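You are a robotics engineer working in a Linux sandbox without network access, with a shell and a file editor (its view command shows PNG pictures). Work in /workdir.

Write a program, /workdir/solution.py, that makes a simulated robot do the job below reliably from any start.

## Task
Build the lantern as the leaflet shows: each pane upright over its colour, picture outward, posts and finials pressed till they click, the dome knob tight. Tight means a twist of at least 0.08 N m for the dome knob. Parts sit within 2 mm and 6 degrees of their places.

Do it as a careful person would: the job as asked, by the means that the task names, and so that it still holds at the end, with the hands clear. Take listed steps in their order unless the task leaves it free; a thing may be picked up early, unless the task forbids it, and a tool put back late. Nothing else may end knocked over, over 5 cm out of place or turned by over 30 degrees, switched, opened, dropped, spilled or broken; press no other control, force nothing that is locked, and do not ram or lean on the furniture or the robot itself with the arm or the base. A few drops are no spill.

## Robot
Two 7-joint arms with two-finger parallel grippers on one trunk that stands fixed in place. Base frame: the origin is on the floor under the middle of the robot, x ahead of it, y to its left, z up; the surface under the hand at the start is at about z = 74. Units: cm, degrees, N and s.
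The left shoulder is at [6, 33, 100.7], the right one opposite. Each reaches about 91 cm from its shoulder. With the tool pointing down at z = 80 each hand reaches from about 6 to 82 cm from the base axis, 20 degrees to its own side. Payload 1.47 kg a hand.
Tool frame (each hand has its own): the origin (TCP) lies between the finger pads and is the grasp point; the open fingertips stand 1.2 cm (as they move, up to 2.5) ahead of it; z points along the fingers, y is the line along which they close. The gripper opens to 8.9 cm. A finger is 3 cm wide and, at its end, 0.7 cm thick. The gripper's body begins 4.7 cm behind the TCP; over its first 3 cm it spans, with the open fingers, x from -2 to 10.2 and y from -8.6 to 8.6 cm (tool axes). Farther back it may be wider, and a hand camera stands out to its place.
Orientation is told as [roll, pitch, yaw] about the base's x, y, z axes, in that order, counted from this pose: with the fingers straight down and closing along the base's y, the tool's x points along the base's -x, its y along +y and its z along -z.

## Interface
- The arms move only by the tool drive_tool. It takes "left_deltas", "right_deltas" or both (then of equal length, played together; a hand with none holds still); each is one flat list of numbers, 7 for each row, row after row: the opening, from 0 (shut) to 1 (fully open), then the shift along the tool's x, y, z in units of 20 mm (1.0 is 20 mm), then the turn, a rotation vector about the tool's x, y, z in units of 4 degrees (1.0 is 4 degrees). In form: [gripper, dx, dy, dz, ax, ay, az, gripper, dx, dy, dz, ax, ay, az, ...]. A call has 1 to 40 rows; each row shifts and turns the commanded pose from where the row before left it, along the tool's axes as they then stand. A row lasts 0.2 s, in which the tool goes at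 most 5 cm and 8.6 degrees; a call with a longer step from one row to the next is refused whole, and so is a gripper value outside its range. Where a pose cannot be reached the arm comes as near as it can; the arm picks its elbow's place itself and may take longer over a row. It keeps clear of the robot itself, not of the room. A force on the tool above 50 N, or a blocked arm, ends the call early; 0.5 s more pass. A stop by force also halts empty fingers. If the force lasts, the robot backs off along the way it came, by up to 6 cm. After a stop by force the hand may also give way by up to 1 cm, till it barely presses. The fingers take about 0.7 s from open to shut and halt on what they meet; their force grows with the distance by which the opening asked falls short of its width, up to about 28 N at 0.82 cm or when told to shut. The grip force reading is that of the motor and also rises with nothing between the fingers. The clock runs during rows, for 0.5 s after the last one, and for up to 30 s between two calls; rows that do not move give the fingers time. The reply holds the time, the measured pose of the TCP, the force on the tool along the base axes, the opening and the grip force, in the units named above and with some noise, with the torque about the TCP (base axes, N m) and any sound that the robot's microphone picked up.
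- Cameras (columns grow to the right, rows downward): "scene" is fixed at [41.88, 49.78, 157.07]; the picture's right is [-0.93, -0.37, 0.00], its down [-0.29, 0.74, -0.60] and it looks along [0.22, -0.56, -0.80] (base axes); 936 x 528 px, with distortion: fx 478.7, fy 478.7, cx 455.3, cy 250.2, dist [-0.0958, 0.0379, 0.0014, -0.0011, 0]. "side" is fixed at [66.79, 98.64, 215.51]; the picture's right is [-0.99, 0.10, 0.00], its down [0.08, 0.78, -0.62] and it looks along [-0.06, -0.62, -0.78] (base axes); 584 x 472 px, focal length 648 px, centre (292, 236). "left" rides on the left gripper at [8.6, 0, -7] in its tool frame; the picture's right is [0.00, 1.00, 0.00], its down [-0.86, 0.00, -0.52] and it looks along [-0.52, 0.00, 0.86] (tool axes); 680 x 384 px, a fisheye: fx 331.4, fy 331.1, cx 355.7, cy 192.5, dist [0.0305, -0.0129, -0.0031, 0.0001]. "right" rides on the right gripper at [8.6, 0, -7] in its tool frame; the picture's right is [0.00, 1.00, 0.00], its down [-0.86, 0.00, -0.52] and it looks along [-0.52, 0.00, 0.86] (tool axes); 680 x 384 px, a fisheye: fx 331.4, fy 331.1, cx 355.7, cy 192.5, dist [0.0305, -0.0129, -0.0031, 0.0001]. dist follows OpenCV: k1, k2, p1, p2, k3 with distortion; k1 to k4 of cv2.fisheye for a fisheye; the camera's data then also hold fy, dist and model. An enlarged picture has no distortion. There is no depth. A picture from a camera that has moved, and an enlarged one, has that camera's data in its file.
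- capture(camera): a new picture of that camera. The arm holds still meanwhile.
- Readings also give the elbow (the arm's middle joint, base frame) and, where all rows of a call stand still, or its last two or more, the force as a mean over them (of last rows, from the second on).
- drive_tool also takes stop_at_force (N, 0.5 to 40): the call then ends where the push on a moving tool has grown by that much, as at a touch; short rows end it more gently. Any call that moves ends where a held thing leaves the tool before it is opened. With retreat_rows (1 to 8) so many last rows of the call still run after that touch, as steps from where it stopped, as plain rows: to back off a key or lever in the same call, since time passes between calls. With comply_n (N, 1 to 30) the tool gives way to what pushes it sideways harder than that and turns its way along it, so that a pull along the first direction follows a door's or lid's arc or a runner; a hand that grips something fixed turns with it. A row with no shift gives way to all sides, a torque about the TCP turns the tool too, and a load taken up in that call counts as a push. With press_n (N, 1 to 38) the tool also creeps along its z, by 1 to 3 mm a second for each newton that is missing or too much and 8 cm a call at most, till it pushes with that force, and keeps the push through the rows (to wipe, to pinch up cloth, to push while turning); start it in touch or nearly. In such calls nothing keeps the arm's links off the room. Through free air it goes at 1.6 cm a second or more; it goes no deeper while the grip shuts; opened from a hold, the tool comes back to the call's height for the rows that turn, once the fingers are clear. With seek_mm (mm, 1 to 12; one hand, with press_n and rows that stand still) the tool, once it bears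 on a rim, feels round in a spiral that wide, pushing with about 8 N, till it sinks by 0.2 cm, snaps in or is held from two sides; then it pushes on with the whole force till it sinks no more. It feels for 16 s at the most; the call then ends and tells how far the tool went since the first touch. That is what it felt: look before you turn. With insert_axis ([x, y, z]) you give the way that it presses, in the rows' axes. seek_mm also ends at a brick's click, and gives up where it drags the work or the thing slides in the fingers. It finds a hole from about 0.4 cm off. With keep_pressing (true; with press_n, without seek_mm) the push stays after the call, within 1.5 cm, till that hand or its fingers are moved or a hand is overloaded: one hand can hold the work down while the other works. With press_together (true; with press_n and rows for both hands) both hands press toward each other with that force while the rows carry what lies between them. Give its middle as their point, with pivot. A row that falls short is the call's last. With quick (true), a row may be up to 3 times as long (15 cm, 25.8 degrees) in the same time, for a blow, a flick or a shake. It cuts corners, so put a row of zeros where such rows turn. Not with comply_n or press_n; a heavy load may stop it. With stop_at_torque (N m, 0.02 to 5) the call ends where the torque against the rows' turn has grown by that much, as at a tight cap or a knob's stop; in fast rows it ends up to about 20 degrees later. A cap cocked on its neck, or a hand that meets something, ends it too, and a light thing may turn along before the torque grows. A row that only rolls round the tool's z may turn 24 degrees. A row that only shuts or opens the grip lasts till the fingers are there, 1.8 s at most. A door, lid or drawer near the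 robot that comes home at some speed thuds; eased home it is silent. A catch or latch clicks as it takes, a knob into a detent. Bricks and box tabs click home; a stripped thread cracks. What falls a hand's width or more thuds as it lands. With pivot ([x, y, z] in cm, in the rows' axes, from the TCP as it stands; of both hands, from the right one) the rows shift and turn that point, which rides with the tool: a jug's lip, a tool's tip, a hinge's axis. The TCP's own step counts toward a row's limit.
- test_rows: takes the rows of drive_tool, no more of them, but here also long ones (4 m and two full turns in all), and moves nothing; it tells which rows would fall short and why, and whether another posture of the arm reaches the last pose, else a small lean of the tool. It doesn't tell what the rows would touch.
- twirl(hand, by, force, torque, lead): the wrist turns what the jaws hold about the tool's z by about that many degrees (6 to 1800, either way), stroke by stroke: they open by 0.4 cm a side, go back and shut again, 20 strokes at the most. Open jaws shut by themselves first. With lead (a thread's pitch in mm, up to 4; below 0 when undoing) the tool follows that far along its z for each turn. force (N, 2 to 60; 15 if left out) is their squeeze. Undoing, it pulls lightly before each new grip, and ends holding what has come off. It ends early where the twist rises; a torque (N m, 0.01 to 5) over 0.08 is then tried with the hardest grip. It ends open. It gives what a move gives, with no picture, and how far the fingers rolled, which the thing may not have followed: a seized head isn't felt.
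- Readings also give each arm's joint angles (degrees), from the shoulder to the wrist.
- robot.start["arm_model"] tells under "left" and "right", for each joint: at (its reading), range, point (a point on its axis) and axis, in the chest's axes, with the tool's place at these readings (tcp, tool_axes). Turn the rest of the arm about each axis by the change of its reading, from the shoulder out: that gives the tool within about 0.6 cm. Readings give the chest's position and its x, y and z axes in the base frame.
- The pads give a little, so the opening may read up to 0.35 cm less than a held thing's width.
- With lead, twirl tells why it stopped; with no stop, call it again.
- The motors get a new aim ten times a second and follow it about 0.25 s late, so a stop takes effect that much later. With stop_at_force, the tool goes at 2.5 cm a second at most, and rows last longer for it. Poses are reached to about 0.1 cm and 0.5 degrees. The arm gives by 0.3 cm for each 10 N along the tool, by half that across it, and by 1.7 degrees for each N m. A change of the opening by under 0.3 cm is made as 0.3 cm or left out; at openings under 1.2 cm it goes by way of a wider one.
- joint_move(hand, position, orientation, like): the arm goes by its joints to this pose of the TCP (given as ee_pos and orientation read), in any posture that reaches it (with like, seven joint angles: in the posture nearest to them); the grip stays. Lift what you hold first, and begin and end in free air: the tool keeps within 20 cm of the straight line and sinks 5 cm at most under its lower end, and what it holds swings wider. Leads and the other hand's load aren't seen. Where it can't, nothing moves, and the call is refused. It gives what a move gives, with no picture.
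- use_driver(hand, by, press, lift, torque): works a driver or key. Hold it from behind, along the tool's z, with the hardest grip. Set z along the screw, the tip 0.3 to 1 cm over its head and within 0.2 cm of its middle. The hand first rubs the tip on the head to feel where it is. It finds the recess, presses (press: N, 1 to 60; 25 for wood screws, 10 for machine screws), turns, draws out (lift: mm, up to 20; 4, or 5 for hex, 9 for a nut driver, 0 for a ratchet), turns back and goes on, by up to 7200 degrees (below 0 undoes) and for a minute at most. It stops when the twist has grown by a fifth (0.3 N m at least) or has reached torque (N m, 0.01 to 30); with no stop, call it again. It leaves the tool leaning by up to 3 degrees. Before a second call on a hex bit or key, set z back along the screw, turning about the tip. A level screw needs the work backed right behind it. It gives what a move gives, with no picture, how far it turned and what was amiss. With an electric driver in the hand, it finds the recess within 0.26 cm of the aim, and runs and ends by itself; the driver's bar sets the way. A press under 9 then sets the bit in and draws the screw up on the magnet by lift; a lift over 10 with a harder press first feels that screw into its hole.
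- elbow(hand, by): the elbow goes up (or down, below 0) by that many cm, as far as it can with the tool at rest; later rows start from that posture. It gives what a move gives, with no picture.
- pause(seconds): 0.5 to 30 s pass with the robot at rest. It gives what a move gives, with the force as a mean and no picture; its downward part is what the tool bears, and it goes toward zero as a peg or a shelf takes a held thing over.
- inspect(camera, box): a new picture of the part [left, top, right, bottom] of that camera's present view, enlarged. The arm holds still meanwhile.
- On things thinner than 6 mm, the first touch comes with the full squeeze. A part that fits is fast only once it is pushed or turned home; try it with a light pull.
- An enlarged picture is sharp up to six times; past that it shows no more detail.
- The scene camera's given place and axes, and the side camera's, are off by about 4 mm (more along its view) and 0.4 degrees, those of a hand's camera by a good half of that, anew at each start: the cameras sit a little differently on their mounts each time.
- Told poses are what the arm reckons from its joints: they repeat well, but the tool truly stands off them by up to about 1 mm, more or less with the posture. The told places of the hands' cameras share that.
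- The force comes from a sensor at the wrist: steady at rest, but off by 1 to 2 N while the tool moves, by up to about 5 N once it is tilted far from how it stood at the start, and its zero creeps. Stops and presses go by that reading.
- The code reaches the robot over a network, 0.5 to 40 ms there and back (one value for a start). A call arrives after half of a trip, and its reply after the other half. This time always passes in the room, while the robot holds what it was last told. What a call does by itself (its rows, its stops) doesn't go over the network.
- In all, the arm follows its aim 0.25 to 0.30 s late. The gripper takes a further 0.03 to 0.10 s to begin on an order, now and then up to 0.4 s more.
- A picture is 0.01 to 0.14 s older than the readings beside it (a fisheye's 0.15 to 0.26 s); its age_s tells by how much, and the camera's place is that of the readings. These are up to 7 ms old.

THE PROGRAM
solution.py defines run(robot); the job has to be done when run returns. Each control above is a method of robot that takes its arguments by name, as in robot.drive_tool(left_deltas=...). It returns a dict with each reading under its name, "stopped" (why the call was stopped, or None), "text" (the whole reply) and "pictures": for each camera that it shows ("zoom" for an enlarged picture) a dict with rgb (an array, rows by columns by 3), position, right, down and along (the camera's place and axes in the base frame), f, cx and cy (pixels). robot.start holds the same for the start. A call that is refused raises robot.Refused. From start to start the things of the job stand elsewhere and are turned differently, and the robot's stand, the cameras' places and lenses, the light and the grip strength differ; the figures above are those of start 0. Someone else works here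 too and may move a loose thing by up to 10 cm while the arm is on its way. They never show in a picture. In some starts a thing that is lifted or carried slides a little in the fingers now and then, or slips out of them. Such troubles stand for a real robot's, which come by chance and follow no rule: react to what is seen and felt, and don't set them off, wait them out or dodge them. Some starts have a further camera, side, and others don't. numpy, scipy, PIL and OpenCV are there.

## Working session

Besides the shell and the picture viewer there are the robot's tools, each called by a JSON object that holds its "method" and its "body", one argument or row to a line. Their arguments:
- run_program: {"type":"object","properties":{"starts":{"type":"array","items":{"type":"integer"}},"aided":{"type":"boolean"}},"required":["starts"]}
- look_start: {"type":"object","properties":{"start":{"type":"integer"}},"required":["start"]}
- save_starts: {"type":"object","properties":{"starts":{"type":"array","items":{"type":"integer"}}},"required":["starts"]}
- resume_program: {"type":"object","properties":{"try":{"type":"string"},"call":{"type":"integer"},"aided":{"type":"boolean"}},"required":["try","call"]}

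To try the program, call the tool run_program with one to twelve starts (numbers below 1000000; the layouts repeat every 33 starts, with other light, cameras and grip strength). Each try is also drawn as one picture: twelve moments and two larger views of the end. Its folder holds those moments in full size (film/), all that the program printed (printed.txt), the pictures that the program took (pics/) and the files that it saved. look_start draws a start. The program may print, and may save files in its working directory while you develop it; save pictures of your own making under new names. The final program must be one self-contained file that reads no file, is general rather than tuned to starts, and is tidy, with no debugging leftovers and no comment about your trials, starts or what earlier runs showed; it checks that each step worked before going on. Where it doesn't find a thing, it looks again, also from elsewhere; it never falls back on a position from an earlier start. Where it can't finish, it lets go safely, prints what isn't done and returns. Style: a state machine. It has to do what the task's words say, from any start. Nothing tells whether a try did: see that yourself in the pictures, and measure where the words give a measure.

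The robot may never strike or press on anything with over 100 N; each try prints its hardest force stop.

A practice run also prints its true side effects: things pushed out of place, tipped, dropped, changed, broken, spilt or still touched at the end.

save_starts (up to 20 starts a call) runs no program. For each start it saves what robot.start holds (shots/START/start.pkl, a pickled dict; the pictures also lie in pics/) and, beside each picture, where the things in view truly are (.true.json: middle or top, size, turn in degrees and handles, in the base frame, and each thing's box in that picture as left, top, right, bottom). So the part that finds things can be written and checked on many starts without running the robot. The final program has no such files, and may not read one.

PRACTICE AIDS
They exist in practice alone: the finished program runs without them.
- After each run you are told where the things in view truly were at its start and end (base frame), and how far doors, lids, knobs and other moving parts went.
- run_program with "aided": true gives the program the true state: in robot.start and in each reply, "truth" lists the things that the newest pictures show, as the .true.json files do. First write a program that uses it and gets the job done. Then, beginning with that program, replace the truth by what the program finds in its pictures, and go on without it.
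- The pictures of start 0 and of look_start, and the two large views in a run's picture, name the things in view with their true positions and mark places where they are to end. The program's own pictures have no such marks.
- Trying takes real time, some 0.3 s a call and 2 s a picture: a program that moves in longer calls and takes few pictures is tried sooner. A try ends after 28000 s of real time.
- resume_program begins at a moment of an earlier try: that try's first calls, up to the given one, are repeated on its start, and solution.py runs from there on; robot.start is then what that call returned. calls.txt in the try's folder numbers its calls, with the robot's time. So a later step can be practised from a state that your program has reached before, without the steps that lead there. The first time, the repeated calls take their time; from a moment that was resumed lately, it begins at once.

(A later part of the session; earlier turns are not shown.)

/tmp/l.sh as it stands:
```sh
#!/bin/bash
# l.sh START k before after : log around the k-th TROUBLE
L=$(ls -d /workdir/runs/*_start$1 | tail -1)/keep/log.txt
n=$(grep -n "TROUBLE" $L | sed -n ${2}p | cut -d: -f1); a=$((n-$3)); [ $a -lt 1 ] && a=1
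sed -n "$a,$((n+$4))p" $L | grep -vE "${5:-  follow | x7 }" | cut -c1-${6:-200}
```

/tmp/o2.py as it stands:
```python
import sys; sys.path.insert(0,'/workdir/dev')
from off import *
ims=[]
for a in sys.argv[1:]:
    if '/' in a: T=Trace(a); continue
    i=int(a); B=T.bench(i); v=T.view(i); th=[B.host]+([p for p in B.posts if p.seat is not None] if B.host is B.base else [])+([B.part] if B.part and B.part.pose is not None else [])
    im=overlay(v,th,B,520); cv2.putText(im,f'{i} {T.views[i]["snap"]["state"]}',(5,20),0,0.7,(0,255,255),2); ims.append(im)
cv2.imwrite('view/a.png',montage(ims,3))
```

{"method": "run_program", "body": {
  "starts": [612,613,614,615,616,617,618,619,620,621,622,623]
}}

```text
start 612: the program ran to its end; ended at 1857 s after 1069 calls; force stops 0; side effects: none; picture: runs/034_start612/film.png
truly, at the start (base frame, cm): battery tea light middle [28.8, -23.9, 76.3], turned 79.0 degrees; blue pane middle [53.8, 12.3, 80.3], turned -90.0 degrees; green pane middle [37.8, 12.3, 80.3], turned -90.0 degrees; yellow pane middle [53.8, 22.7, 80.3], turned -90.0 degrees; red pane middle [37.8, 22.7, 80.3], turned -90.0 degrees; lantern roof middle [44.8, -34.6, 77.6], turned 17.0 degrees; grooved post middle [59.0, -17.7, 80.8], turned -90.0 degrees; grooved post middle [59.0, -22.9, 80.8], turned -90.0 degrees; grooved post middle [59.0, -28.1, 80.8], turned -90.0 degrees; grooved post middle [59.0, -33.3, 80.8], turned -90.0 degrees; corner finial middle [35.3, 2.2, 75.7], turned 48.0 degrees; corner finial middle [32.4, -2.5, 75.7], turned -59.0 degrees; corner finial middle [32.5, -12.8, 75.7], turned -9.0 degrees; corner finial middle [31.9, -30.6, 75.7], turned -1.0 degrees; dome knob middle [39.7, -18.2, 76.2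], turned 135.0 degrees; front pane rack middle [38.0, 17.5, 75.9], turned -90.0 degrees
truly, at the end (base frame, cm): battery tea light middle [48.6, -3.0, 77.6], turned -143.0 degrees; blue pane middle [53.2, -4.1, 81.7], turned 77.0 degrees; green pane middle [49.7, 1.6, 81.7], turned 167.0 degrees; yellow pane middle [47.5, -7.7, 81.7], turned -13.0 degrees; red pane middle [44.0, -2.0, 81.7], turned -103.0 degrees; lantern roof middle [48.6, -3.1, 88.8], turned 168.0 degrees; grooved post middle [54.2, 0.4, 81.3], turned -13.0 degrees; grooved post middle [52.1, -8.7, 81.3], turned -13.0 degrees; grooved post middle [45.1, 2.6, 81.3], turned 167.0 degrees; grooved post middle [42.9, -6.6, 81.3], turned -14.0 degrees; corner finial middle [45.0, 2.5, 88.9], turned -8.0 degrees; corner finial middle [54.2, 0.5, 88.9], turned -25.0 degrees; corner finial middle [52.2, -8.7, 88.9], turned -99.0 degrees; corner finial middle [43.0, -6.7, 88.9], turned -42.0 degrees; dome knob middle [48.6, -3.1, 92.5], turned -112.0 degrees; front pane rack middle [38.0, 17.5, 75.9], turned -90.0 degrees
The lantern is built.
[1069 calls, 144 views, 2799s real, t=1857]

start 613: the program ran to its end; ended at 474 s after 237 calls; force stops 0; side effects: none; picture: runs/034_start613/film.png
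truly, at the start (base frame, cm): battery tea light middle [62.3, 17.7, 76.6], turned -169.0 degrees; blue pane middle [68.8, 17.3, 80.3], turned -90.0 degrees; green pane middle [52.8, 17.3, 80.3], turned -90.0 degrees; yellow pane middle [68.8, 27.7, 80.3], turned -90.0 degrees; red pane middle [52.8, 27.7, 80.3], turned -90.0 degrees; lantern roof middle [62.0, -25.2, 77.6], turned -90.0 degrees; grooved post middle [74.0, -12.7, 80.8], turned -90.0 degrees; grooved post middle [74.0, -17.9, 80.8], turned -90.0 degrees; grooved post middle [74.0, -23.1, 80.8], turned -90.0 degrees; grooved post middle [74.0, -28.3, 80.8], turned -90.0 degrees; corner finial middle [66.2, -13.3, 75.7], turned 101.0 degrees; corner finial middle [54.9, -1.3, 75.7], turned 90.0 degrees; corner finial middle [45.6, -31.0, 75.7], turned 17.0 degrees; corner finial middle [45.6, -20.5, 75.7], turned 1.0 degrees; dome knob middle [60.8, -14.2, 76.2], turned -82.0 degrees; green project board middle [61.5, 1.0, 74.4], turned -90.0 degrees
truly, at the end (base frame, cm): battery tea light middle [62.3, 17.7, 76.6], turned -169.0 degrees; blue pane middle [68.8, 17.3, 80.3], turned -90.0 degrees; green pane middle [52.8, 17.3, 80.3], turned -90.0 degrees; yellow pane middle [68.8, 27.7, 80.3], turned -90.0 degrees; red pane middle [52.8, 27.7, 80.3], turned -90.0 degrees; lantern roof middle [62.0, -25.2, 77.6], turned -90.0 degrees; grooved post middle [74.0, -12.7, 80.8], turned -90.0 degrees; grooved post middle [74.0, -17.9, 80.8], turned -90.0 degrees; grooved post middle [74.0, -23.1, 80.8], turned -90.0 degrees; grooved post middle [74.0, -28.3, 80.8], turned -90.0 degrees; corner finial middle [66.2, -13.3, 75.7], turned 101.0 degrees; corner finial middle [54.9, -1.3, 75.7], turned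 90.0 degrees; corner finial middle [45.6, -31.0, 75.7], turned 17.0 degrees; corner finial middle [45.6, -20.5, 75.7], turned 1.0 degrees; dome knob middle [60.8, -14.2, 76.2], turned -82.0 degrees; back pane rack middle [69.0, 22.5, 75.9], turned -90.0 degrees
pick: the tea light is not where it was
pick: the tea light is not where it was
pick: the tea light is not where it was
pick: the tea light is not where it was
pick: the tea light is not where it was
[237 calls, 58 views, 546s real, t=474]

start 614: the program ran to its end; ended at 2156 s after 1226 calls; force stops 0; side effects: none; picture: runs/034_start614/film.png
truly, at the start (base frame, cm): battery tea light middle [37.5, 1.8, 76.6], turned 161.0 degrees; blue pane middle [58.8, 22.3, 80.3], turned -90.0 degrees; green pane middle [42.8, 22.3, 80.3], turned -90.0 degrees; yellow pane middle [58.8, 32.7, 80.3], turned -90.0 degrees; red pane middle [42.8, 32.7, 80.3], turned -90.0 degrees; lantern roof middle [52.0, -20.2, 77.6], turned -90.0 degrees; grooved post middle [64.0, -7.7, 80.8], turned -90.0 degrees; grooved post middle [64.0, -12.9, 80.8], turned -90.0 degrees; grooved post middle [64.0, -18.1, 80.8], turned -90.0 degrees; grooved post middle [64.0, -23.3, 80.8], turned -90.0 degrees; corner finial middle [53.5, -3.4, 75.7], turned 104.0 degrees; corner finial middle [39.4, -18.3, 75.7], turned -14.0 degrees; corner finial middle [34.7, -31.9, 74.7], turned 18.0 degrees; corner finial middle [31.7, -11.5, 74.9], turned 143.0 degrees; dome knob middle [52.0, -8.2, 76.2], turned 156.0 degrees; front pane rack middle [43.0, 27.5, 75.9], turned -90.0 degrees
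truly, at the end (base frame, cm): battery tea light middle [54.5, 6.3, 77.6], turned 9.0 degrees; blue pane middle [59.1, 6.2, 81.7], turned 89.0 degrees; green pane middle [54.4, 11.0, 81.7], turned 179.0 degrees; yellow pane middle [54.4, 1.6, 81.7], turned -1.0 degrees; red pane middle [49.7, 6.4, 81.7], turned -91.0 degrees; lantern roof middle [54.4, 6.3, 88.8], turned -180.0 degrees; grooved post middle [59.0, 1.5, 81.3], turned -1.0 degrees; grooved post middle [49.8, 11.1, 81.3], turned -1.0 degrees; grooved post middle [49.6, 1.7, 81.3], turned 179.0 degrees; grooved post middle [59.2, 10.9, 81.3], turned -1.0 degrees; corner finial middle [59.1, 1.6, 88.9], turned 75.0 degrees; corner finial middle [49.7, 11.0, 88.9], turned -32.0 degrees; corner finial middle [49.7, 1.6, 88.9], turned -148.0 degrees; corner finial middle [59.1, 11.0, 88.9], turned -17.0 degrees; dome knob middle [54.4, 6.3, 92.5], turned 106.0 degrees; front pane rack middle [42.9, 27.5, 75.9], turned -90.0 degrees
pick: the fingers did not close well on the finial
The lantern is built.
[1226 calls, 161 views, 3312s real, t=2156]

start 615: the program ran to its end; ended at 1776 s after 1041 calls; force stops 0; side effects: none; picture: runs/034_start615/film.png
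truly, at the start (base frame, cm): battery tea light middle [47.6, -4.1, 76.6], turned -112.0 degrees; blue pane middle [63.8, 7.3, 80.3], turned -90.0 degrees; green pane middle [47.8, 7.3, 80.3], turned -90.0 degrees; yellow pane middle [63.8, 17.7, 80.3], turned -90.0 degrees; red pane middle [47.8, 17.7, 80.3], turned -90.0 degrees; lantern roof middle [55.4, -37.5, 77.6], turned -25.0 degrees; grooved post middle [69.0, -22.7, 80.8], turned -90.0 degrees; grooved post middle [69.0, -27.9, 80.8], turned -90.0 degrees; grooved post middle [69.0, -33.1, 80.8], turned -90.0 degrees; grooved post middle [69.0, -38.3, 80.8], turned -90.0 degrees; corner finial middle [37.9, -5.6, 74.9], turned -143.0 degrees; corner finial middle [60.3, -23.1, 75.7], turned 4.0 degrees; corner finial middle [45.2, -10.0, 75.7], turned 92.0 degrees; corner finial middle [40.4, -25.6, 75.7], turned -70.0 degrees; dome knob middle [56.0, -23.3, 76.2], turned -143.0 degrees; front pane rack middle [48.0, 12.5, 75.9], turned -90.0 degrees
truly, at the end (base frame, cm): battery tea light middle [59.1, -8.9, 77.6], turned 1.0 degrees; blue pane middle [63.7, -9.6, 81.7], turned 83.0 degrees; green pane middle [59.7, -4.3, 81.7], turned 173.0 degrees; yellow pane middle [58.5, -13.7, 81.7], turned -7.0 degrees; red pane middle [54.4, -8.4, 81.7], turned -97.0 degrees; lantern roof middle [59.1, -9.0, 88.8], turned 84.0 degrees; grooved post middle [64.3, -4.9, 81.3], turned -8.0 degrees; grooved post middle [63.2, -14.2, 81.3], turned -6.0 degrees; grooved post middle [55.0, -3.7, 81.3], turned -7.0 degrees; grooved post middle [53.8, -13.1, 81.3], turned -7.0 degrees; corner finial middle [54.9, -3.8, 88.9], turned 145.0 degrees; corner finial middle [53.9, -13.2, 88.9], turned -7.0 degrees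; corner finial middle [64.2, -4.8, 88.9], turned -22.0 degrees; corner finial middle [63.3, -14.1, 88.9], turned -141.0 degrees; dome knob middle [59.1, -9.0, 92.5], turned 164.0 degrees; front pane rack middle [47.9, 12.5, 75.9], turned -90.0 degrees
The lantern is built.
[1041 calls, 145 views, 2685s real, t=1776]

start 616: the program ran to its end; ended at 2173 s after 1297 calls; force stops 0; side effects: none; picture: runs/034_start616/film.png
truly, at the start (base frame, cm): battery tea light middle [61.5, 3.1, 76.6], turned 92.0 degrees; blue pane middle [53.8, 17.3, 80.3], turned -90.0 degrees; green pane middle [37.8, 17.3, 80.3], turned -90.0 degrees; yellow pane middle [53.8, 27.7, 80.3], turned -90.0 degrees; red pane middle [37.8, 27.7, 80.3], turned -90.0 degrees; lantern roof middle [47.0, -25.2, 77.6], turned -90.0 degrees; grooved post middle [59.0, -12.7, 80.8], turned -90.0 degrees; grooved post middle [59.0, -17.9, 80.8], turned -90.0 degrees; grooved post middle [59.0, -23.1, 80.8], turned -90.0 degrees; grooved post middle [59.0, -28.3, 80.8], turned -90.0 degrees; corner finial middle [34.7, -9.9, 75.7], turned -6.0 degrees; corner finial middle [28.8, -5.5, 75.0], turned -88.0 degrees; corner finial middle [33.8, -35.1, 74.9], turned 44.0 degrees; corner finial middle [36.0, -3.3, 75.7], turned 19.0 degrees; dome knob middle [41.9, -10.3, 76.2], turned 100.0 degrees; front pane rack middle [38.0, 22.5, 75.9], turned -90.0 degrees
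truly, at the end (base frame, cm): battery tea light middle [49.0, 0.8, 77.6], turned -155.0 degrees; blue pane middle [53.7, 0.0, 81.7], turned 80.0 degrees; green pane middle [49.8, 5.5, 81.7], turned 170.0 degrees; yellow pane middle [48.3, -3.8, 81.7], turned -10.0 degrees; red pane middle [44.4, 1.6, 81.7], turned -100.0 degrees; lantern roof middle [49.1, 0.9, 88.8], turned 171.0 degrees; grooved post middle [54.5, 4.7, 81.3], turned -10.0 degrees; grooved post middle [52.9, -4.6, 81.3], turned -10.0 degrees; grooved post middle [45.2, 6.3, 81.3], turned -10.0 degrees; grooved post middle [43.6, -3.0, 81.3], turned 170.0 degrees; corner finial middle [53.0, -4.5, 88.9], turned -130.0 degrees; corner finial middle [45.1, 6.2, 88.9], turned 10.0 degrees; corner finial middle [43.7, -3.1, 88.9], turned -178.0 degrees; corner finial middle [54.4, 4.8, 88.9], turned -119.0 degrees; dome knob middle [49.1, 0.9, 92.5], turned 41.0 degrees; front pane rack middle [38.0, 22.5, 75.9], turned -90.0 degrees
choose: the right hand finds no way aside
The lantern is built.
[1297 calls, 156 views, 3293s real, t=2174]

start 617: the program ran to its end; ended at 2016 s after 1167 calls; force stops 0; side effects: none; picture: runs/034_start617/film.png
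truly, at the start (base frame, cm): battery tea light middle [53.1, -13.9, 76.6], turned 133.0 degrees; blue pane middle [68.8, 7.3, 80.3], turned -90.0 degrees; green pane middle [52.8, 7.3, 80.3], turned -90.0 degrees; yellow pane middle [68.8, 17.7, 80.3], turned -90.0 degrees; red pane middle [52.8, 17.7, 80.3], turned -90.0 degrees; lantern roof middle [56.2, -36.6, 77.6], turned 33.0 degrees; grooved post middle [74.0, -22.7, 80.8], turned -90.0 degrees; grooved post middle [74.0, -27.9, 80.8], turned -90.0 degrees; grooved post middle [74.0, -33.1, 80.8], turned -90.0 degrees; grooved post middle [74.0, -38.3, 80.8], turned -90.0 degrees; corner finial middle [76.5, -7.4, 75.7], turned 109.0 degrees; corner finial middle [46.1, -17.2, 75.7], turned 51.0 degrees; corner finial middle [72.9, -17.1, 75.7], turned 81.0 degrees; corner finial middle [43.1, -32.9, 74.7], turned -151.0 degrees; dome knob middle [58.0, -22.5, 76.7], turned -90.0 degrees; post rack middle [74.0, -30.5, 75.5], turned -90.0 degrees
truly, at the end (base frame, cm): battery tea light middle [64.1, -9.0, 77.6], turned -146.0 degrees; blue pane middle [68.7, -9.8, 81.7], turned 81.0 degrees; green pane middle [64.9, -4.4, 81.7], turned 171.0 degrees; yellow pane middle [63.4, -13.7, 81.7], turned -9.0 degrees; red pane middle [59.5, -8.3, 81.7], turned -99.0 degrees; lantern roof middle [64.1, -9.0, 88.8], turned 172.0 degrees; grooved post middle [69.4, -5.1, 81.3], turned 171.0 degrees; grooved post middle [68.0, -14.4, 81.3], turned -9.0 degrees; grooved post middle [60.1, -3.7, 81.3], turned -9.0 degrees; grooved post middle [58.7, -13.0, 81.3], turned -9.0 degrees; corner finial middle [60.0, -3.8, 88.9], turned 116.0 degrees; corner finial middle [69.4, -5.0, 88.9], turned -68.0 degrees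; corner finial middle [58.8, -13.1, 88.9], turned -37.0 degrees; corner finial middle [68.1, -14.3, 88.9], turned -173.0 degrees; dome knob middle [64.1, -9.0, 92.5], turned 28.0 degrees; front pane rack middle [52.9, 12.5, 75.9], turned -90.0 degrees
pick: the fingers did not close well on the finial
The lantern is built.
[1167 calls, 161 views, 3015s real, t=2016]

start 618: the program ran to its end; ended at 3008 s after 1541 calls; force stops 0; side effects: none; picture: runs/034_start618/film.png
truly, at the start (base frame, cm): battery tea light middle [40.4, -12.2, 76.6], turned 122.0 degrees; blue pane middle [63.8, 12.3, 80.3], turned -90.0 degrees; green pane middle [47.8, 12.3, 80.3], turned -90.0 degrees; yellow pane middle [63.8, 22.7, 80.3], turned -90.0 degrees; red pane middle [47.8, 22.7, 80.3], turned -90.0 degrees; lantern roof middle [57.0, -30.2, 77.6], turned -90.0 degrees; grooved post middle [69.0, -17.7, 80.8], turned -90.0 degrees; grooved post middle [69.0, -22.9, 80.8], turned -90.0 degrees; grooved post middle [69.0, -28.1, 80.8], turned -90.0 degrees; grooved post middle [69.0, -33.3, 80.8], turned -90.0 degrees; corner finial middle [41.0, 14.7, 75.7], turned 107.0 degrees; corner finial middle [45.3, -26.0, 75.7], turned -50.0 degrees; corner finial middle [48.7, -12.5, 75.7], turned 85.0 degrees; corner finial middle [42.1, -30.8, 75.7], turned 56.0 degrees; dome knob middle [52.8, -19.5, 76.2], turned 159.0 degrees; front pane rack middle [48.0, 17.5, 75.9], turned -90.0 degrees
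truly, at the end (base frame, cm): battery tea light middle [59.2, -3.9, 77.6], turned -122.0 degrees; blue pane middle [63.9, -4.3, 81.7], turned 85.0 degrees; green pane middle [59.5, 0.8, 81.7], turned 175.0 degrees; yellow pane middle [58.7, -8.6, 81.7], turned -5.0 degrees; red pane middle [54.5, -3.5, 81.7], turned -95.0 degrees; lantern roof middle [59.1, -3.9, 88.8], turned -4.0 degrees; grooved post middle [64.3, 0.4, 81.3], turned -5.0 degrees; grooved post middle [63.4, -9.0, 81.3], turned -5.0 degrees; grooved post middle [54.9, 1.2, 81.3], turned -5.0 degrees; grooved post middle [54.0, -8.1, 81.3], turned -5.0 degrees; corner finial middle [54.1, -8.2, 88.9], turned 176.0 degrees; corner finial middle [54.8, 1.1, 88.9], turned 179.0 degrees; corner finial middle [64.2, 0.4, 88.9], turned -23.0 degrees; corner finial middle [63.5, -8.9, 88.9], turned -5.0 degrees; dome knob middle [59.1, -3.9, 92.5], turned 103.0 degrees; front pane rack middle [48.0, 17.5, 75.9], turned -90.0 degrees
join: the post slipped out of the fingers
survey: the post is not to be seen
join: the pane slipped out of the fingers
join: the finial slipped out of the fingers
choose: the finial is not where it was
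choose: the finial is not where it was
choose: the finial is not where it was
choose: the finial is not where it was
The lantern is built.
[1541 calls, 235 views, 4007s real, t=3008]

start 619: the program ran to its end; ended at 2169 s after 1239 calls; force stops 0; side effects: none; picture: runs/034_start619/film.png
truly, at the start (base frame, cm): battery tea light middle [72.9, -6.2, 76.6], turned 32.0 degrees; blue pane middle [63.8, 12.3, 80.3], turned -90.0 degrees; green pane middle [47.8, 12.3, 80.3], turned -90.0 degrees; yellow pane middle [63.8, 22.7, 80.3], turned -90.0 degrees; red pane middle [47.8, 22.7, 80.3], turned -90.0 degrees; lantern roof middle [50.1, -26.7, 77.6], turned 95.0 degrees; grooved post middle [69.0, -17.7, 80.8], turned -90.0 degrees; grooved post middle [69.0, -22.9, 80.8], turned -90.0 degrees; grooved post middle [69.0, -28.1, 80.8], turned -90.0 degrees; grooved post middle [69.0, -33.3, 80.8], turned -90.0 degrees; corner finial middle [70.5, 5.7, 75.7], turned -32.0 degrees; corner finial middle [41.0, -13.3, 75.7], turned -28.0 degrees; corner finial middle [39.4, -6.3, 75.2], turned 138.0 degrees; corner finial middle [41.1, -33.1, 75.7], turned 91.0 degrees; dome knob middle [49.3, -16.7, 76.2], turned 75.0 degrees; front pane rack middle [48.0, 17.5, 75.9], turned -90.0 degrees
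truly, at the end (base frame, cm): battery tea light middle [58.8, -3.9, 77.6], turned -91.0 degrees; blue pane middle [63.5, -4.1, 81.7], turned 86.0 degrees; green pane middle [59.1, 0.9, 81.7], turned 177.0 degrees; yellow pane middle [58.6, -8.6, 81.7], turned -4.0 degrees; red pane middle [54.1, -3.6, 81.7], turned -93.0 degrees; lantern roof middle [58.9, -3.9, 88.8], turned 88.0 degrees; grooved post middle [63.9, 0.5, 81.3], turned -4.0 degrees; grooved post middle [63.3, -8.9, 81.3], turned -4.0 degrees; grooved post middle [54.5, 1.1, 81.3], turned -3.0 degrees; grooved post middle [53.9, -8.3, 81.3], turned -3.0 degrees; corner finial middle [54.4, 1.0, 88.9], turned -41.0 degrees; corner finial middle [63.4, -8.8, 88.9], turned 0.0 degrees; corner finial middle [63.8, 0.6, 88.9], turned -129.0 degrees; corner finial middle [54.0, -8.4, 88.9], turned -3.0 degrees; dome knob middle [58.9, -3.9, 92.5], turned 3.0 degrees; front pane rack middle [47.9, 17.5, 75.9], turned -90.0 degrees
choose: the tea light is not to be seen or not to be gripped
pick: the tea light is not where it was
pick: the roof is not where it was
The lantern is built.
[1239 calls, 177 views, 3217s real, t=2169]

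start 620: the program ran to its end; ended at 2253 s after 1241 calls; force stops 0; side effects: none; picture: runs/034_start620/film.png
truly, at the start (base frame, cm): battery tea light middle [75.9, -0.7, 76.6], turned 87.0 degrees; blue pane middle [68.8, 17.3, 80.3], turned -90.0 degrees; green pane middle [52.8, 17.3, 80.3], turned -90.0 degrees; yellow pane middle [68.8, 27.7, 80.3], turned -90.0 degrees; red pane middle [52.8, 27.7, 80.3], turned -90.0 degrees; lantern roof middle [62.0, -25.2, 77.6], turned -90.0 degrees; grooved post middle [74.0, -12.7, 80.8], turned -90.0 degrees; grooved post middle [74.0, -17.9, 80.8], turned -90.0 degrees; grooved post middle [74.0, -23.1, 80.8], turned -90.0 degrees; grooved post middle [74.0, -28.3, 80.8], turned -90.0 degrees; corner finial middle [47.4, -1.6, 75.7], turned -71.0 degrees; corner finial middle [47.1, -8.7, 75.7], turned 84.0 degrees; corner finial middle [50.7, 2.5, 75.7], turned 91.0 degrees; corner finial middle [52.4, -2.7, 75.7], turned 95.0 degrees; dome knob middle [51.3, -16.6, 76.2], turned 23.0 degrees; front pane rack middle [53.0, 22.5, 75.9], turned -90.0 degrees
truly, at the end (base frame, cm): battery tea light middle [64.0, 1.0, 77.6], turned -135.0 degrees; blue pane middle [68.5, 0.3, 81.7], turned 80.0 degrees; green pane middle [64.7, 5.8, 81.7], turned 170.0 degrees; yellow pane middle [63.2, -3.5, 81.7], turned -10.0 degrees; red pane middle [59.3, 1.9, 81.7], turned -100.0 degrees; lantern roof middle [63.9, 1.1, 88.8], turned -9.0 degrees; grooved post middle [69.4, 4.9, 81.3], turned 170.0 degrees; grooved post middle [67.8, -4.4, 81.3], turned 169.0 degrees; grooved post middle [60.1, 6.5, 81.3], turned -9.0 degrees; grooved post middle [58.5, -2.7, 81.3], turned -10.0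 degrees; corner finial middle [60.0, 6.4, 88.9], turned -7.0 degrees; corner finial middle [58.6, -2.8, 88.9], turned 24.0 degrees; corner finial middle [67.9, -4.3, 88.9], turned 155.0 degrees; corner finial middle [69.3, 5.0, 88.9], turned -175.0 degrees; dome knob middle [63.9, 1.1, 92.5], turned -102.0 degrees; front pane rack middle [53.0, 22.5, 75.9], turned -89.0 degrees
pick: the tea light is not where it was
choose: the tea light is not to be seen or not to be gripped
The lantern is built.
[1241 calls, 173 views, 3283s real, t=2253]

start 621: the program ran to its end; ended at 2267 s after 1306 calls; force stops 0; side effects: none; picture: runs/034_start621/film.png
truly, at the start (base frame, cm): battery tea light middle [34.9, -30.7, 76.6], turned -171.0 degrees; blue pane middle [53.8, 12.3, 80.3], turned -90.0 degrees; green pane middle [37.8, 12.3, 80.3], turned -90.0 degrees; yellow pane middle [53.8, 22.7, 80.3], turned -90.0 degrees; red pane middle [37.8, 22.7, 80.3], turned -90.0 degrees; lantern roof middle [47.2, -31.9, 77.6], turned -90.0 degrees; grooved post middle [59.0, -17.7, 80.8], turned -90.0 degrees; grooved post middle [59.0, -22.9, 80.8], turned -90.0 degrees; grooved post middle [59.0, -28.1, 80.8], turned -90.0 degrees; grooved post middle [59.0, -33.3, 80.8], turned -90.0 degrees; corner finial middle [62.2, 0.0, 75.7], turned 58.0 degrees; corner finial middle [37.0, -39.3, 74.9], turned -108.0 degrees; corner finial middle [27.4, -17.7, 74.9], turned 119.0 degrees; corner finial middle [32.4, -10.3, 75.7], turned -59.0 degrees; dome knob middle [47.4, -19.6, 76.2], turned 13.0 degrees; lantern base middle [49.0, -4.0, 75.8], turned -90.0 degrees
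truly, at the end (base frame, cm): battery tea light middle [48.9, -4.0, 77.6], turned -56.0 degrees; blue pane middle [53.7, -4.1, 81.7], turned 89.0 degrees; green pane middle [49.2, 0.6, 81.7], turned 179.0 degrees; yellow pane middle [48.9, -8.7, 81.7], turned -1.0 degrees; red pane middle [44.3, -3.9, 81.7], turned -91.0 degrees; lantern roof middle [49.0, -4.0, 88.8], turned 180.0 degrees; grooved post middle [53.8, 0.6, 81.3], turned -1.0 degrees; grooved post middle [53.6, -8.8, 81.3], turned -1.0 degrees; grooved post middle [44.4, 0.8, 81.3], turned -1.0 degrees; grooved post middle [44.2, -8.6, 81.3], turned -1.0 degrees; corner finial middle [53.7, 0.7, 88.9], turned -69.0 degrees; corner finial middle [44.3, -8.7, 88.9], turned -160.0 degrees; corner finial middle [44.3, 0.7, 88.9], turned 144.0 degrees; corner finial middle [53.7, -8.7, 88.9], turned -70.0 degrees; dome knob middle [49.0, -4.0, 92.5], turned 5.0 degrees; front pane rack middle [37.9, 17.5, 75.9], turned -90.0 degrees
join: the roof slipped out of the fingers
join: the roof slipped out of the fingers
pick: the dome knob is not where it was
The lantern is built.
[1306 calls, 175 views, 3341s real, t=2268]

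start 622: the program ran to its end; ended at 2512 s after 1432 calls; force stops 0; side effects: none; picture: runs/034_start622/film.png
truly, at the start (base frame, cm): battery tea light middle [45.7, -11.8, 76.6], turned -45.0 degrees; blue pane middle [63.8, 12.3, 80.3], turned -90.0 degrees; green pane middle [47.8, 12.3, 80.3], turned -90.0 degrees; yellow pane middle [63.8, 22.7, 80.3], turned -90.0 degrees; red pane middle [47.8, 22.7, 80.3], turned -90.0 degrees; lantern roof middle [54.3, -34.8, 77.6], turned 79.0 degrees; grooved post middle [69.0, -17.7, 80.8], turned -90.0 degrees; grooved post middle [69.0, -22.9, 80.8], turned -90.0 degrees; grooved post middle [69.0, -28.1, 80.8], turned -90.0 degrees; grooved post middle [69.0, -33.3, 80.8], turned -90.0 degrees; corner finial middle [46.4, 1.5, 75.7], turned 47.0 degrees; corner finial middle [41.4, -21.7, 75.7], turned 78.0 degrees; corner finial middle [49.1, -6.4, 75.7], turned -41.0 degrees; corner finial middle [44.5, -27.2, 75.7], turned 12.0 degrees; dome knob middle [57.0, -20.0, 76.2], turned -91.0 degrees; front pane rack middle [48.0, 17.5, 75.9], turned -90.0 degrees
truly, at the end (base frame, cm): battery tea light middle [58.9, -4.0, 77.6], turned 80.0 degrees; blue pane middle [63.5, -4.4, 81.7], turned 85.0 degrees; green pane middle [59.2, 0.7, 81.7], turned 175.0 degrees; yellow pane middle [58.4, -8.6, 81.7], turned -5.0 degrees; red pane middle [54.2, -3.6, 81.7], turned -95.0 degrees; lantern roof middle [58.8, -3.9, 88.8], turned 176.0 degrees; grooved post middle [63.9, 0.3, 81.3], turned -6.0 degrees; grooved post middle [63.1, -9.0, 81.3], turned -5.0 degrees; grooved post middle [54.6, 1.2, 81.3], turned -5.0 degrees; grooved post middle [53.7, -8.2, 81.3], turned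 175.0 degrees; corner finial middle [63.2, -8.9, 88.9], turned 10.0 degrees; corner finial middle [54.5, 1.1, 88.9], turned -155.0 degrees; corner finial middle [63.8, 0.4, 88.9], turned 133.0 degrees; corner finial middle [53.8, -8.3, 88.9], turned 163.0 degrees; dome knob middle [58.8, -3.9, 92.5], turned -60.0 degrees; front pane rack middle [47.8, 17.5, 75.9], turned -90.0 degrees
join: the post slipped out of the fingers
choose: the post is not to be seen or not to be gripped
join: the finial slipped out of the fingers
pick: the dome knob is not where it was
The lantern is built.
[1432 calls, 193 views, 3624s real, t=2512]

start 623: the program ran to its end; ended at 1951 s after 1170 calls; force stops 0; side effects: none; picture: runs/034_start623/film.png
truly, at the start (base frame, cm): battery tea light middle [45.3, -7.1, 76.6], turned 147.0 degrees; blue pane middle [68.8, 12.3, 80.3], turned -90.0 degrees; green pane middle [52.8, 12.3, 80.3], turned -90.0 degrees; yellow pane middle [68.8, 22.7, 80.3], turned -90.0 degrees; red pane middle [52.8, 22.7, 80.3], turned -90.0 degrees; lantern roof middle [57.7, -33.1, 77.6], turned 118.0 degrees; grooved post middle [74.0, -17.7, 80.8], turned -90.0 degrees; grooved post middle [74.0, -22.9, 80.8], turned -90.0 degrees; grooved post middle [74.0, -28.1, 80.8], turned -90.0 degrees; grooved post middle [74.0, -33.3, 80.8], turned -90.0 degrees; corner finial middle [43.2, 12.9, 75.4], turned 180.0 degrees; corner finial middle [46.4, -36.8, 75.7], turned -2.0 degrees; corner finial middle [50.5, -2.5, 75.7], turned 101.0 degrees; corner finial middle [53.3, -10.9, 75.7], turned -60.0 degrees; dome knob middle [55.8, -19.4, 76.2], turned 22.0 degrees; front pane rack middle [53.0, 17.5, 75.9], turned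 -90.0 degrees
truly, at the end (base frame, cm): battery tea light middle [64.0, -4.1, 77.6], turned -94.0 degrees; blue pane middle [68.7, -4.2, 81.7], turned 89.0 degrees; green pane middle [64.1, 0.6, 81.7], turned 179.0 degrees; yellow pane middle [63.9, -8.8, 81.7], turned -1.0 degrees; red pane middle [59.4, -4.0, 81.7], turned -91.0 degrees; lantern roof middle [64.0, -4.1, 88.8], turned -90.0 degrees; grooved post middle [68.8, 0.5, 81.3], turned 179.0 degrees; grooved post middle [68.6, -8.9, 81.3], turned -1.0 degrees; grooved post middle [59.4, 0.7, 81.3], turned -1.0 degrees; grooved post middle [59.2, -8.7, 81.3], turned -1.0 degrees; corner finial middle [68.7, 0.6, 88.9], turned 2.0 degrees; corner finial middle [59.3, -8.8, 88.9], turned 34.0 degrees; corner finial middle [68.7, -8.8, 88.9], turned 62.0 degrees; corner finial middle [59.3, 0.6, 88.9], turned 122.0 degrees; dome knob middle [64.0, -4.1, 92.5], turned 33.0 degrees; front pane rack middle [53.0, 17.5, 75.9], turned -90.0 degrees
The lantern is built.
[1170 calls, 142 views, 3083s real, t=1951]
```

```bash
cd /workdir; for s in 612 614 616 620 621; do grep -i "twirl" runs/034_start$s/keep/log.txt | cut -c1-420; done; echo; /tmp/l.sh 613 1 14 0 "  follow | x7 | fly " 170;  /tmp/l.sh 613 2 12 0 "  follow | x7 | fly " 170; /tmp/l.sh 620 1 12 0 "  follow | x7 | fly " 170; /tmp/l.sh 619 2 12 0 "  follow | x7 | fly " 170
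```

```text
1061 1752.7    twirl 950.0 [48.64, -3.29, 93.87] [0.4, 0.3, 0.1] 4.14
1062 1812.7    twirl 900.0 [48.65, -3.23, 93.74] [0.1, 0.3, 0.1] 4.14
1063 1846.4    stopped twirl the twist at the wrist rose to the torque asked for
1063 1846.4    twirl 284.0 [48.43, -3.07, 93.67] [0.3, 0.3, -0.1] 4.14
1217 2043.1    twirl 1060.0 [54.46, 6.28, 94.22] [-0.2, 0.3, 0.5] 4.17
1218 2103.5    twirl 900.0 [54.45, 6.27, 94.21] [-0.5, 0.5, 0.5] 4.2
1219 2136.1    stopped twirl the twist at the wrist rose to the torque asked for
1219 2136.1    twirl 183.0 [54.49, 6.22, 94.21] [-0.3, 0.5, 0.3] 4.17
1285 2057.0    twirl 1050.0 [48.92, 0.78, 93.9] [0.3, -1.0, -0.7] 4.14
1286 2117.7    twirl 900.0 [49.12, 0.82, 93.77] [0.0, -1.1, -1.0] 4.14
1287 2151.5    stopped twirl the twist at the wrist rose to the torque asked for
1287 2151.5    twirl 205.0 [49.08, 0.89, 93.79] [0.2, -1.1, -0.6] 4.14
1226 2126.1    twirl 950.0 [64.03, 1.17, 93.86] [0.0, 0.1, 0.3] 4.2
1227 2187.6    twirl 900.0 [63.99, 1.12, 93.64] [0.0, 0.1, -0.2] 4.2
1228 2222.3    stopped twirl the twist at the wrist rose to the torque asked for
1228 2222.3    twirl 283.0 [63.92, 1.15, 93.53] [-0.1, -0.4, -0.3] 4.29
1298 2163.2    twirl 960.0 [48.96, -4.03, 94.06] [-0.1, -0.5, 1.0] 4.24
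1299 2222.6    twirl 900.0 [49.1, -4.09, 93.85] [-0.3, -0.4, 1.1] 4.24
1300 2256.6    stopped twirl the twist at the wrist rose to the torque asked for
1300 2256.6    twirl 285.0 [49.05, -3.99, 93.8] [-0.2, -0.2, 1.0] 4.28

  61  131.8    view 15 left f=833
  65  141.3    view 16 left f=831
  65  141.3    found tea light [62.29 17.68 75.67] tilt 0 heading -126 0.2s
  66  141.3    plan joining tea light True 1s
  66  141.3 PICK [217s] tea light left JOIN [64.   1.  75.7] cost 1.2 lean 10 w 3.75
  68  148.3    view 17 left f=605
  68  148.3    fit tea light x1 support 0.00 [0. 0. 0.] [0. 0. 0.]
  68  148.3    fit tea light x1 support 0.00 [0. 0. 0.] [0. 0. 0.]
  68  148.3 !! TROUBLE the tea light is not where it was
 102  221.7    view 25 left f=832
 105  226.4    view 26 left f=830
 105  226.4      guess tea light n1 0.75 [62.3 17.7 75.7] t0
 105  226.4    found tea light [62.28 17.7  75.67] tilt 0 heading 56 0.2s
 106  226.4    plan joining tea light True 1s
 106  226.4 PICK [308s] tea light left JOIN [64.   1.  75.6] cost 1.2 lean 10 w 3.75
 108  230.9    view 27 left f=604
 108  230.9    fit tea light x1 support 0.00 [0. 0. 0.] [0. 0. 0.]
 108  230.9    fit tea light x1 support 0.00 [0. 0. 0.] [0. 0. 0.]
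 108  230.9 !! TROUBLE the tea light is not where it was
 181  379.1    plan offering tea light False 5s
 189  404.1    SWING right [-15. -48.  -0. 133.  24.  87. 107.] [ 33.6 -30.2 113.6]
 192  406.9    plan moving tea light True 23s
 192  406.9 PICK [527s] tea light right SET_DOWN [ 60.6 -14.   76.9] cost 3.1 lean 120 w 3.8
 194  413.2    view 30 right f=657
 194  413.2    fit tea light x1 support 0.84 [ 0.02  0.04 -0.  ] [-1.2 -0.1 -0.8]
 194  413.2    fit tea light x1 support 0.84 [ 0.02  0.04 -0.01] [-2.4 -0.4  5.9]
 194  413.2 !! TROUBLE the tea light is not where it was
 133  304.2    view 28 left f=880
 133  304.2      guess tea light n1 0.82 [45.8 -4.  75.8] t180
 133  304.2    found tea light [45.78 -4.   75.79] tilt 180 heading 151 0.2s
 133  304.2    plan offering tea light False 7s
 136  318.6    plan moving tea light True 10s
 136  318.6 PICK [423s] tea light right SET_DOWN [45.8  1.  76.6] cost 3.1 lean 120 w 3.8
 138  326.1    view 29 right f=657
 138  326.1    fit tea light x1 support 0.89 [ 0.06  0.09 -0.01] [-0.5 -1.   0.1]
 138  326.1    fit tea light x1 support 0.89 [ 0.07  0.09 -0.03] [-1.  -2.1 -0.7]
 138  326.1 !! TROUBLE the tea light is not where it was
```

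```bash
cd /workdir; for s in 619 620; do echo == $s; awk '$1>=55 && $1<=290' runs/034_start$s/keep/log.txt | grep -E "tea light|TROUBLE|feel|grip" | grep -v " x7 " | cut -c1-130 | head -52; done
```

```text
== 619
  64  142.8    found tea light [73.13 -6.14 75.48] tilt 178 heading -145 5.9s
  64  142.8    plan offering tea light False 6s
  64  142.8    plan moving tea light False 3s
  64  142.8 !! TROUBLE the tea light is not to be seen or not to be gripped
 102  242.6      guess tea light n1 0.59 [72.9 -6.1 75.8] t178
 102  242.6      guess tea light n1 0.59 [72.9 -6.2 75.8] t2
 102  242.6      guess tea light n1 0.09 [70.7 -5.9 75.8] t6
 102  242.6      guess tea light n1 0.00 [59.2 -4.  76.7] t1
 102  242.6      guess tea light n20 0.60 [72.9 -6.2 75.8] t178
 102  242.6      guess tea light n8 0.16 [65.9 -6.  82.6] t141
 102  242.6      guess tea light n12 0.20 [71.7 -3.7 78.3] t102
 102  242.6      guess tea light n4 0.08 [75.5  0.2 75. ] t104
 102  242.6      guess tea light n20 0.60 [72.9 -6.1 75.8] t178
 102  242.6      guess tea light n8 0.15 [65.3 -6.  83.2] t141
 102  242.6      guess tea light n12 0.38 [72.8 -6.1 75.9] t66
 102  242.6      guess tea light n20 0.41 [72.9 -6.  75.7] t126
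 102  242.6      guess tea light n16 0.60 [72.9 -6.2 75.8] t178
 102  242.6      guess tea light n12 0.20 [71.6 -3.7 78.4] t131
 102  242.6    found tea light [72.89 -6.15 75.79] tilt 178 heading 135 5.7s
 102  242.6    plan offering tea light False 6s
 103  242.6    plan moving tea light True 9s
 103  242.6 PICK [348s] tea light left SET_DOWN [45.8 -4.1 77.1] cost 5.4 lean 150 w 3.8
 105  262.7    fit tea light x1 support 0.93 [ 0.06  0.04 -0.  ] [-0.  0.  0.]
 105  262.7    fit tea light x1 support 0.93 [ 0.06  0.04 -0.  ] [-0.  0.  0.]
 108  269.0    grip 0.00 -> 3.72 [-0.5  0.   1.5]
 115  280.9    feel 3.70 left -0.08 z 78.63 force [-0.1  0.1  0.2] aside [0.01 0.04] calls 4
 124  291.2    feel 1.09 left 0.14 z 77.68 force [-0.7  0.6  2.5] aside [-0.01 -0.01] calls 9
 126  293.9    grip 5.20 -> 5.19 [-0.  -0.   0.2]
 133  304.2      guess tea light n1 0.82 [45.8 -4.  75.8] t180
 133  304.2    found tea light [45.78 -4.   75.79] tilt 180 heading 151 0.2s
 133  304.2    plan offering tea light False 7s
 136  318.6    plan moving tea light True 10s
 136  318.6 PICK [423s] tea light right SET_DOWN [45.8  1.  76.6] cost 3.1 lean 120 w 3.8
 138  326.1    fit tea light x1 support 0.89 [ 0.06  0.09 -0.01] [-0.5 -1.   0.1]
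 138  326.1    fit tea light x1 support 0.89 [ 0.07  0.09 -0.03] [-1.  -2.1 -0.7]
 138  326.1 !! TROUBLE the tea light is not where it was
 168  383.2      guess tea light n1 0.83 [45.8 -4.  75.8] t2
 174  397.2      guess tea light n1 0.83 [45.8 -4.  75.8] t0
 174  397.2    found tea light [45.79 -3.98 75.57] tilt 0 heading 83 0.1s
 175  397.2    plan joining tea light True 0s
 175  397.2 PICK [498s] tea light left JOIN [59.1 -4.  75.7] cost 0.0 lean 0 w 3.75
 177  403.2    fit tea light x1 support 0.88 [-0.08 -0.02  0.  ] [-0.6  0.7  1.8]
 177  403.2    fit tea light x1 support 0.88 [-0.08 -0.02  0.  ] [-1.2  1.9 -0.1]
 182  412.4    grip 0.00 -> 3.72 [0.1 0.2 0.1]
 187  418.0    fit tea light x2 support 0.65 [ 0.03 -0.09 -0.21] [ 0.1  3.3 -0. ]
 187  418.0    fit tea light x2 support 0.64 [ 0.03 -0.09 -0.21] [ 0.1  3.6 -0.1]
 187  418.0    fit tea light x2 support 0.64 [ 0.02 -0.08 -0.21] [ 0.1  4.1 -0.1]
 191  422.4    fit tea light x2 support 0.57 [ 0.05  0.02 -0.02] [-0.  -2.2  0. ]
 191  422.4    fit tea light x2 support 0.56 [ 0.05  0.02 -0.03] [-0.1 -2.5  0. ]
 191  422.4    fit tea light x2 support 0.56 [ 0.06  0.02 -0.02] [-0.1 -2.6  0. ]
 200  434.2    feel 0.65 left 0.03 z 79.40 force [ 0.4 -0.3  0.3] aside [0.01 0.  ] calls 5
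 204  438.8    feel 1.12 left 0.96 z 79.24 force [-1.9  1.6  5.5] aside [-0.01 -0.04] calls 4
== 620
  65  150.2    found tea light [75.92 -0.68 75.86] tilt 179 heading 137 5.1s
  65  150.2    plan offering tea light False 4s
  68  164.3    plan moving tea light True 11s
  68  164.3 PICK [244s] tea light left SET_DOWN [ 56.6 -14.   76.9] cost 8.0 lean 150 w 3.8
  70  171.8    fit tea light x1 support 0.99 [ 0.01 -0.   -0.01] [0. 0. 0.]
  70  171.8    fit tea light x1 support 0.98 [ 0.01 -0.   -0.02] [ 0.1  0.1 -0. ]
  75  181.1    grip 0.00 -> 3.72 [-0.5  0.2  0.1]
  82  192.9    feel 3.70 left -0.02 z 78.63 force [-0.   0.2  0.4] aside [-0.03 -0.03] calls 4
  90  202.3    feel 1.21 left 0.42 z 77.84 force [-0.8  0.5  3.7] aside [0.04 0.  ] calls 8
  93  206.2    grip 5.20 -> 5.19 [ 0.  -0.4  0.4]
 102  226.6    found tea light [ 56.55 -13.91  75.78] tilt 179 heading 88 0.2s
 102  226.6    plan offering tea light False 5s
 105  243.2    plan moving tea light False 15s
 118  273.8    grip 0.00 -> 2.85 [ 0.1 -0.3  0.4]
 125  285.6    feel 3.70 left 0.00 z 78.53 force [ 0.2 -0.2 -0. ] aside [ 0.   -0.06] calls 4
 135  297.3    feel 1.29 left 0.18 z 77.42 force [-0.8  0.2  2.7] aside [0.03 0.07] calls 10
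 138  301.2    grip 4.20 -> 4.23 [-0.4  0.4  0.2]
 145  313.0    found tea light [ 56.53 -13.91  75.77] tilt 180 heading -38 0.2s
 145  313.0    plan offering tea light False 2s
 145  313.0    plan moving tea light False 1s
 157  341.9    grip 0.00 -> 2.85 [-0.2  0.3  0.1]
 165  354.4    feel 3.70 left -0.08 z 78.63 force [0.  0.1 0. ] aside [-0.01 -0.03] calls 5
 172  362.6    feel 1.11 left 0.40 z 77.92 force [-0.9 -0.1  2.6] aside [0.02 0.01] calls 7
 174  365.3    grip 4.40 -> 4.44 [-0.   0.2  0.2]
 181  379.1    found tea light [ 56.54 -13.93  75.78] tilt 179 heading 98 0.2s
 181  379.1    plan offering tea light False 5s
 192  406.9    plan moving tea light True 23s
 192  406.9 PICK [527s] tea light right SET_DOWN [ 60.6 -14.   76.9] cost 3.1 lean 120 w 3.8
 194  413.2    fit tea light x1 support 0.84 [ 0.02  0.04 -0.  ] [-1.2 -0.1 -0.8]
 194  413.2    fit tea light x1 support 0.84 [ 0.02  0.04 -0.01] [-2.4 -0.4  5.9]
 194  413.2 !! TROUBLE the tea light is not where it was
 239  501.8      guess tea light n1 0.82 [ 56.5 -13.9  75.8] t180
 239  501.8    found tea light [ 56.51 -13.92  75.84] tilt 180 heading 26 0.2s
 239  501.8    plan offering tea light False 2s
 239  501.8 !! TROUBLE the tea light is not to be seen or not to be gripped
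 276  574.2      guess tea light n1 0.83 [ 56.6 -13.9  75.8] t0
 285  598.8      guess tea light n1 0.84 [ 56.5 -13.9  75.8] t1
 285  598.8    found tea light [ 56.54 -13.92  75.86] tilt 0 heading -75 0.2s
 286  598.8    plan joining tea light True 0s
 286  598.8 PICK [709s] tea light right JOIN [64.1  1.  75.6] cost 0.0 lean 0 w 3.75
 288  607.2    fit tea light x1 support 0.89 [ 0.04 -0.   -0.01] [0.8 0.6 0.6]
 288  607.2    fit tea light x1 support 0.89 [ 0.04  0.   -0.03] [1.9 1.3 0.2]
```

```bash
cd /workdir; grep -E "found tea light.*tilt ([3-9][0-9]|1[0-6][0-9]) " runs/0[23]*/keep/log.txt | cut -c1-140 | head; sed -n '/^class Look/,/^TABLE/p' dev/src/30_shapes.py; sed -n '/^TINTS/,/^}/p' dev/src/20_view.py; python3 /tmp/o2.py runs/034_start613 16 17 runs/034_start619 15 16 28 29
```

```text
class Look:
    """The tints that a part shows to the side that it is facing or, without that, to every side.
    Probes are (tint, weight, points); a weight below 0 asks for the tint's absence. A look with a
    colour is only that of the pane of this colour."""

    probes: list
    facing: np.ndarray = None
    colour: str = None


@dataclass(eq=False)
class Shape:
    """What a kind of thing looks like and how much room it takes. A part also has a width at which
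    it is gripped, and looks by which it is found wherever it has fallen."""

    name: str
    boxes: list
    edges: list = ()
    width: float = 0.0
    looks: list = ()
    profile: list = None

    def __post_init__(self):
        self.boxes = np.array(self.boxes)
        self.middle = self.boxes[0][:3, 3]


@dataclass(eq=False)
class Thing:
    """A thing in the room. A part that is built in has its seat, which is its pose on the base,
    and is fast unless it has yet to be pressed or screwed home."""

    shape: Shape
    pose: np.ndarray = None
    seat: np.ndarray = None
    fast: bool = True
    colour: str = None

    @property
    def boxes(self):
        return self.pose @ self.shape.boxes

    @property
    def middle(self):
        return apply(self.pose, self.shape.middle)

    @property
    def corners(self):
        cube = np.array(list(itertools.product((-1, 1), repeat=3)))
        return np.concatenate([apply(one, cube) for one in self.boxes])

    @property
    def tilt(self):
        return angle(self.pose[:3, 2], Z)

    @property
    def fallen(self):
        return self.tilt > 10

    @property
    def lies(self):
        return self.tilt > 45


def edge_samples(starts, ends, one, other, centre):
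    """Points along edges, each with the normals of the edge's two faces and the way inward."""
    samples = []
    for start, end, first, second in zip(*(np.reshape(a, (-1, 3)) for a in (starts, ends, one, other))):
        length = norm(end - start)
        count = 1 if length < 0.28 else max(4, int(np.sqrt(length) * 7))
        for share in (np.arange(count) + 0.75) / (count + 0.5):
            point = start + share * (end - start)
            samples.append([point, first, second, centre - point])
    return np.array(samples)


def loft(tint, rings):
    """The edges of a body that is spanned by rings of corners, the lowest ring first."""
    rings = np.array(rings, float)
    after = np.roll(rings, -1, 1)
    sides = after - rings
    faces = unit(np.cross(sides[:-1] + sides[1:], rings[1:] - rings[:-1]))
    cap = np.broadcast_to(Z, rings[:1].shape)
    layers = np.concatenate([-cap, faces, cap])
    return tint, edge_samples([*rings, *rings[:-1]], [*after, *rings[1:]], [*layers[:-1], *faces],
                              [*layers[1:], *np.roll(faces, 1, 1)], rings.mean((0, 1)))


def rectangle(half_x, half_y, z=0.0):
    return np.array([(-half_x, -half_y, z), (half_x, -half_y, z),
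                     (half_x, half_y, z), (-half_x, half_y, z)])


def circle(radius, z=0.0, sides=48):
    return np.array([radius * level(360 * k / sides) + z * Z for k in range(sides)])


def solid(tint, *rings):
    """The looks of a part that has this tint on rings, each given by its height and radius."""
    return [Look([(tint, 1, np.concatenate([circle(radius, z, 8) for z, radius in rings]))])]


def block(tint, half_x, half_y, bottom, top):
    return loft(tint, [rectangle(half_x, half_y, bottom), rectangle(half_x, half_y, top)])


def revolved(tint, profile):
    return loft(tint, [circle(radius, z) for z, radius in profile])


def marking(tint, corners, place):
    """The outline of a patch of colour in the plane z = 0 of the place."""
    starts = apply(place, corners + 0.01 * Z)
    ends, normal = np.roll(starts, -1, 0), place[:3, 2]
    outward = 1e-3 * unit(np.cross(ends - starts, normal))
    return tint, edge_samples(starts, ends, outward + normal, outward - normal, starts.mean(0))


def turned(degrees, position=(0, 0, 0)):
    return frame(spin(Z * degrees), position)


SIDES = {"blue": 0, "green": 90, "red": 180, "yellow": 270}
QUARTERS = [turned(degrees) for degrees in SIDES.values()]
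CORNER = 4.7
MAT_THICKNESS = 0.8

MAT = Shape("mat", [column(16.6, 34.1, 0.0, MAT_THICKNESS)],
            [marking("mat", rectangle(16.0, 33.5), turned(0, Z * MAT_THICKNESS))])
TABLE = Shape("table", [column(90.0, 120.0, -5.0, 0.0)])
TINTS = {
    "gold": lambda r, g, b, light: ramp(np.minimum(r, g) - b - 0.35 * abs(r - g), 0.18, 0.28),
    "yellow": lambda r, g, b, light: ramp(np.minimum(r, g) - b, 0.1, 0.2) * ramp(g, 0.66, 0.76),
    "red": lambda r, g, b, light: ramp(r - g - 1.5 * np.maximum(g - b, 0), 0.22, 0.38),
    "blue": lambda r, g, b, light: ramp(b - r, 0.15, 0.3) * ramp(b - g, 0.0, 0.1),
    "green": lambda r, g, b, light: ramp(g - r, 0.25, 0.36) * ramp(g - b, 0.0, 0.1),
    "wood": lambda r, g, b, light: ramp(r - b, 0.08, 0.16) * ramp(r - g, 0.36, 0.26),
    "mat": lambda r, g, b, light: ramp(g - r, 0.03, 0.1) * ramp(g - b, 0.0, 0.05),
    "pale": lambda r, g, b, light: (ramp(np.ptp([r, g, b], 0), 0.3, 0.2) * ramp(g - r, 0.1, 0.04)
                                    * ramp(light, 0.15, 0.25)),
    "white": lambda r, g, b, light: ramp(np.ptp([r, g, b], 0), 0.15, 0.07) * ramp(light, 0.25, 0.4),
}
```

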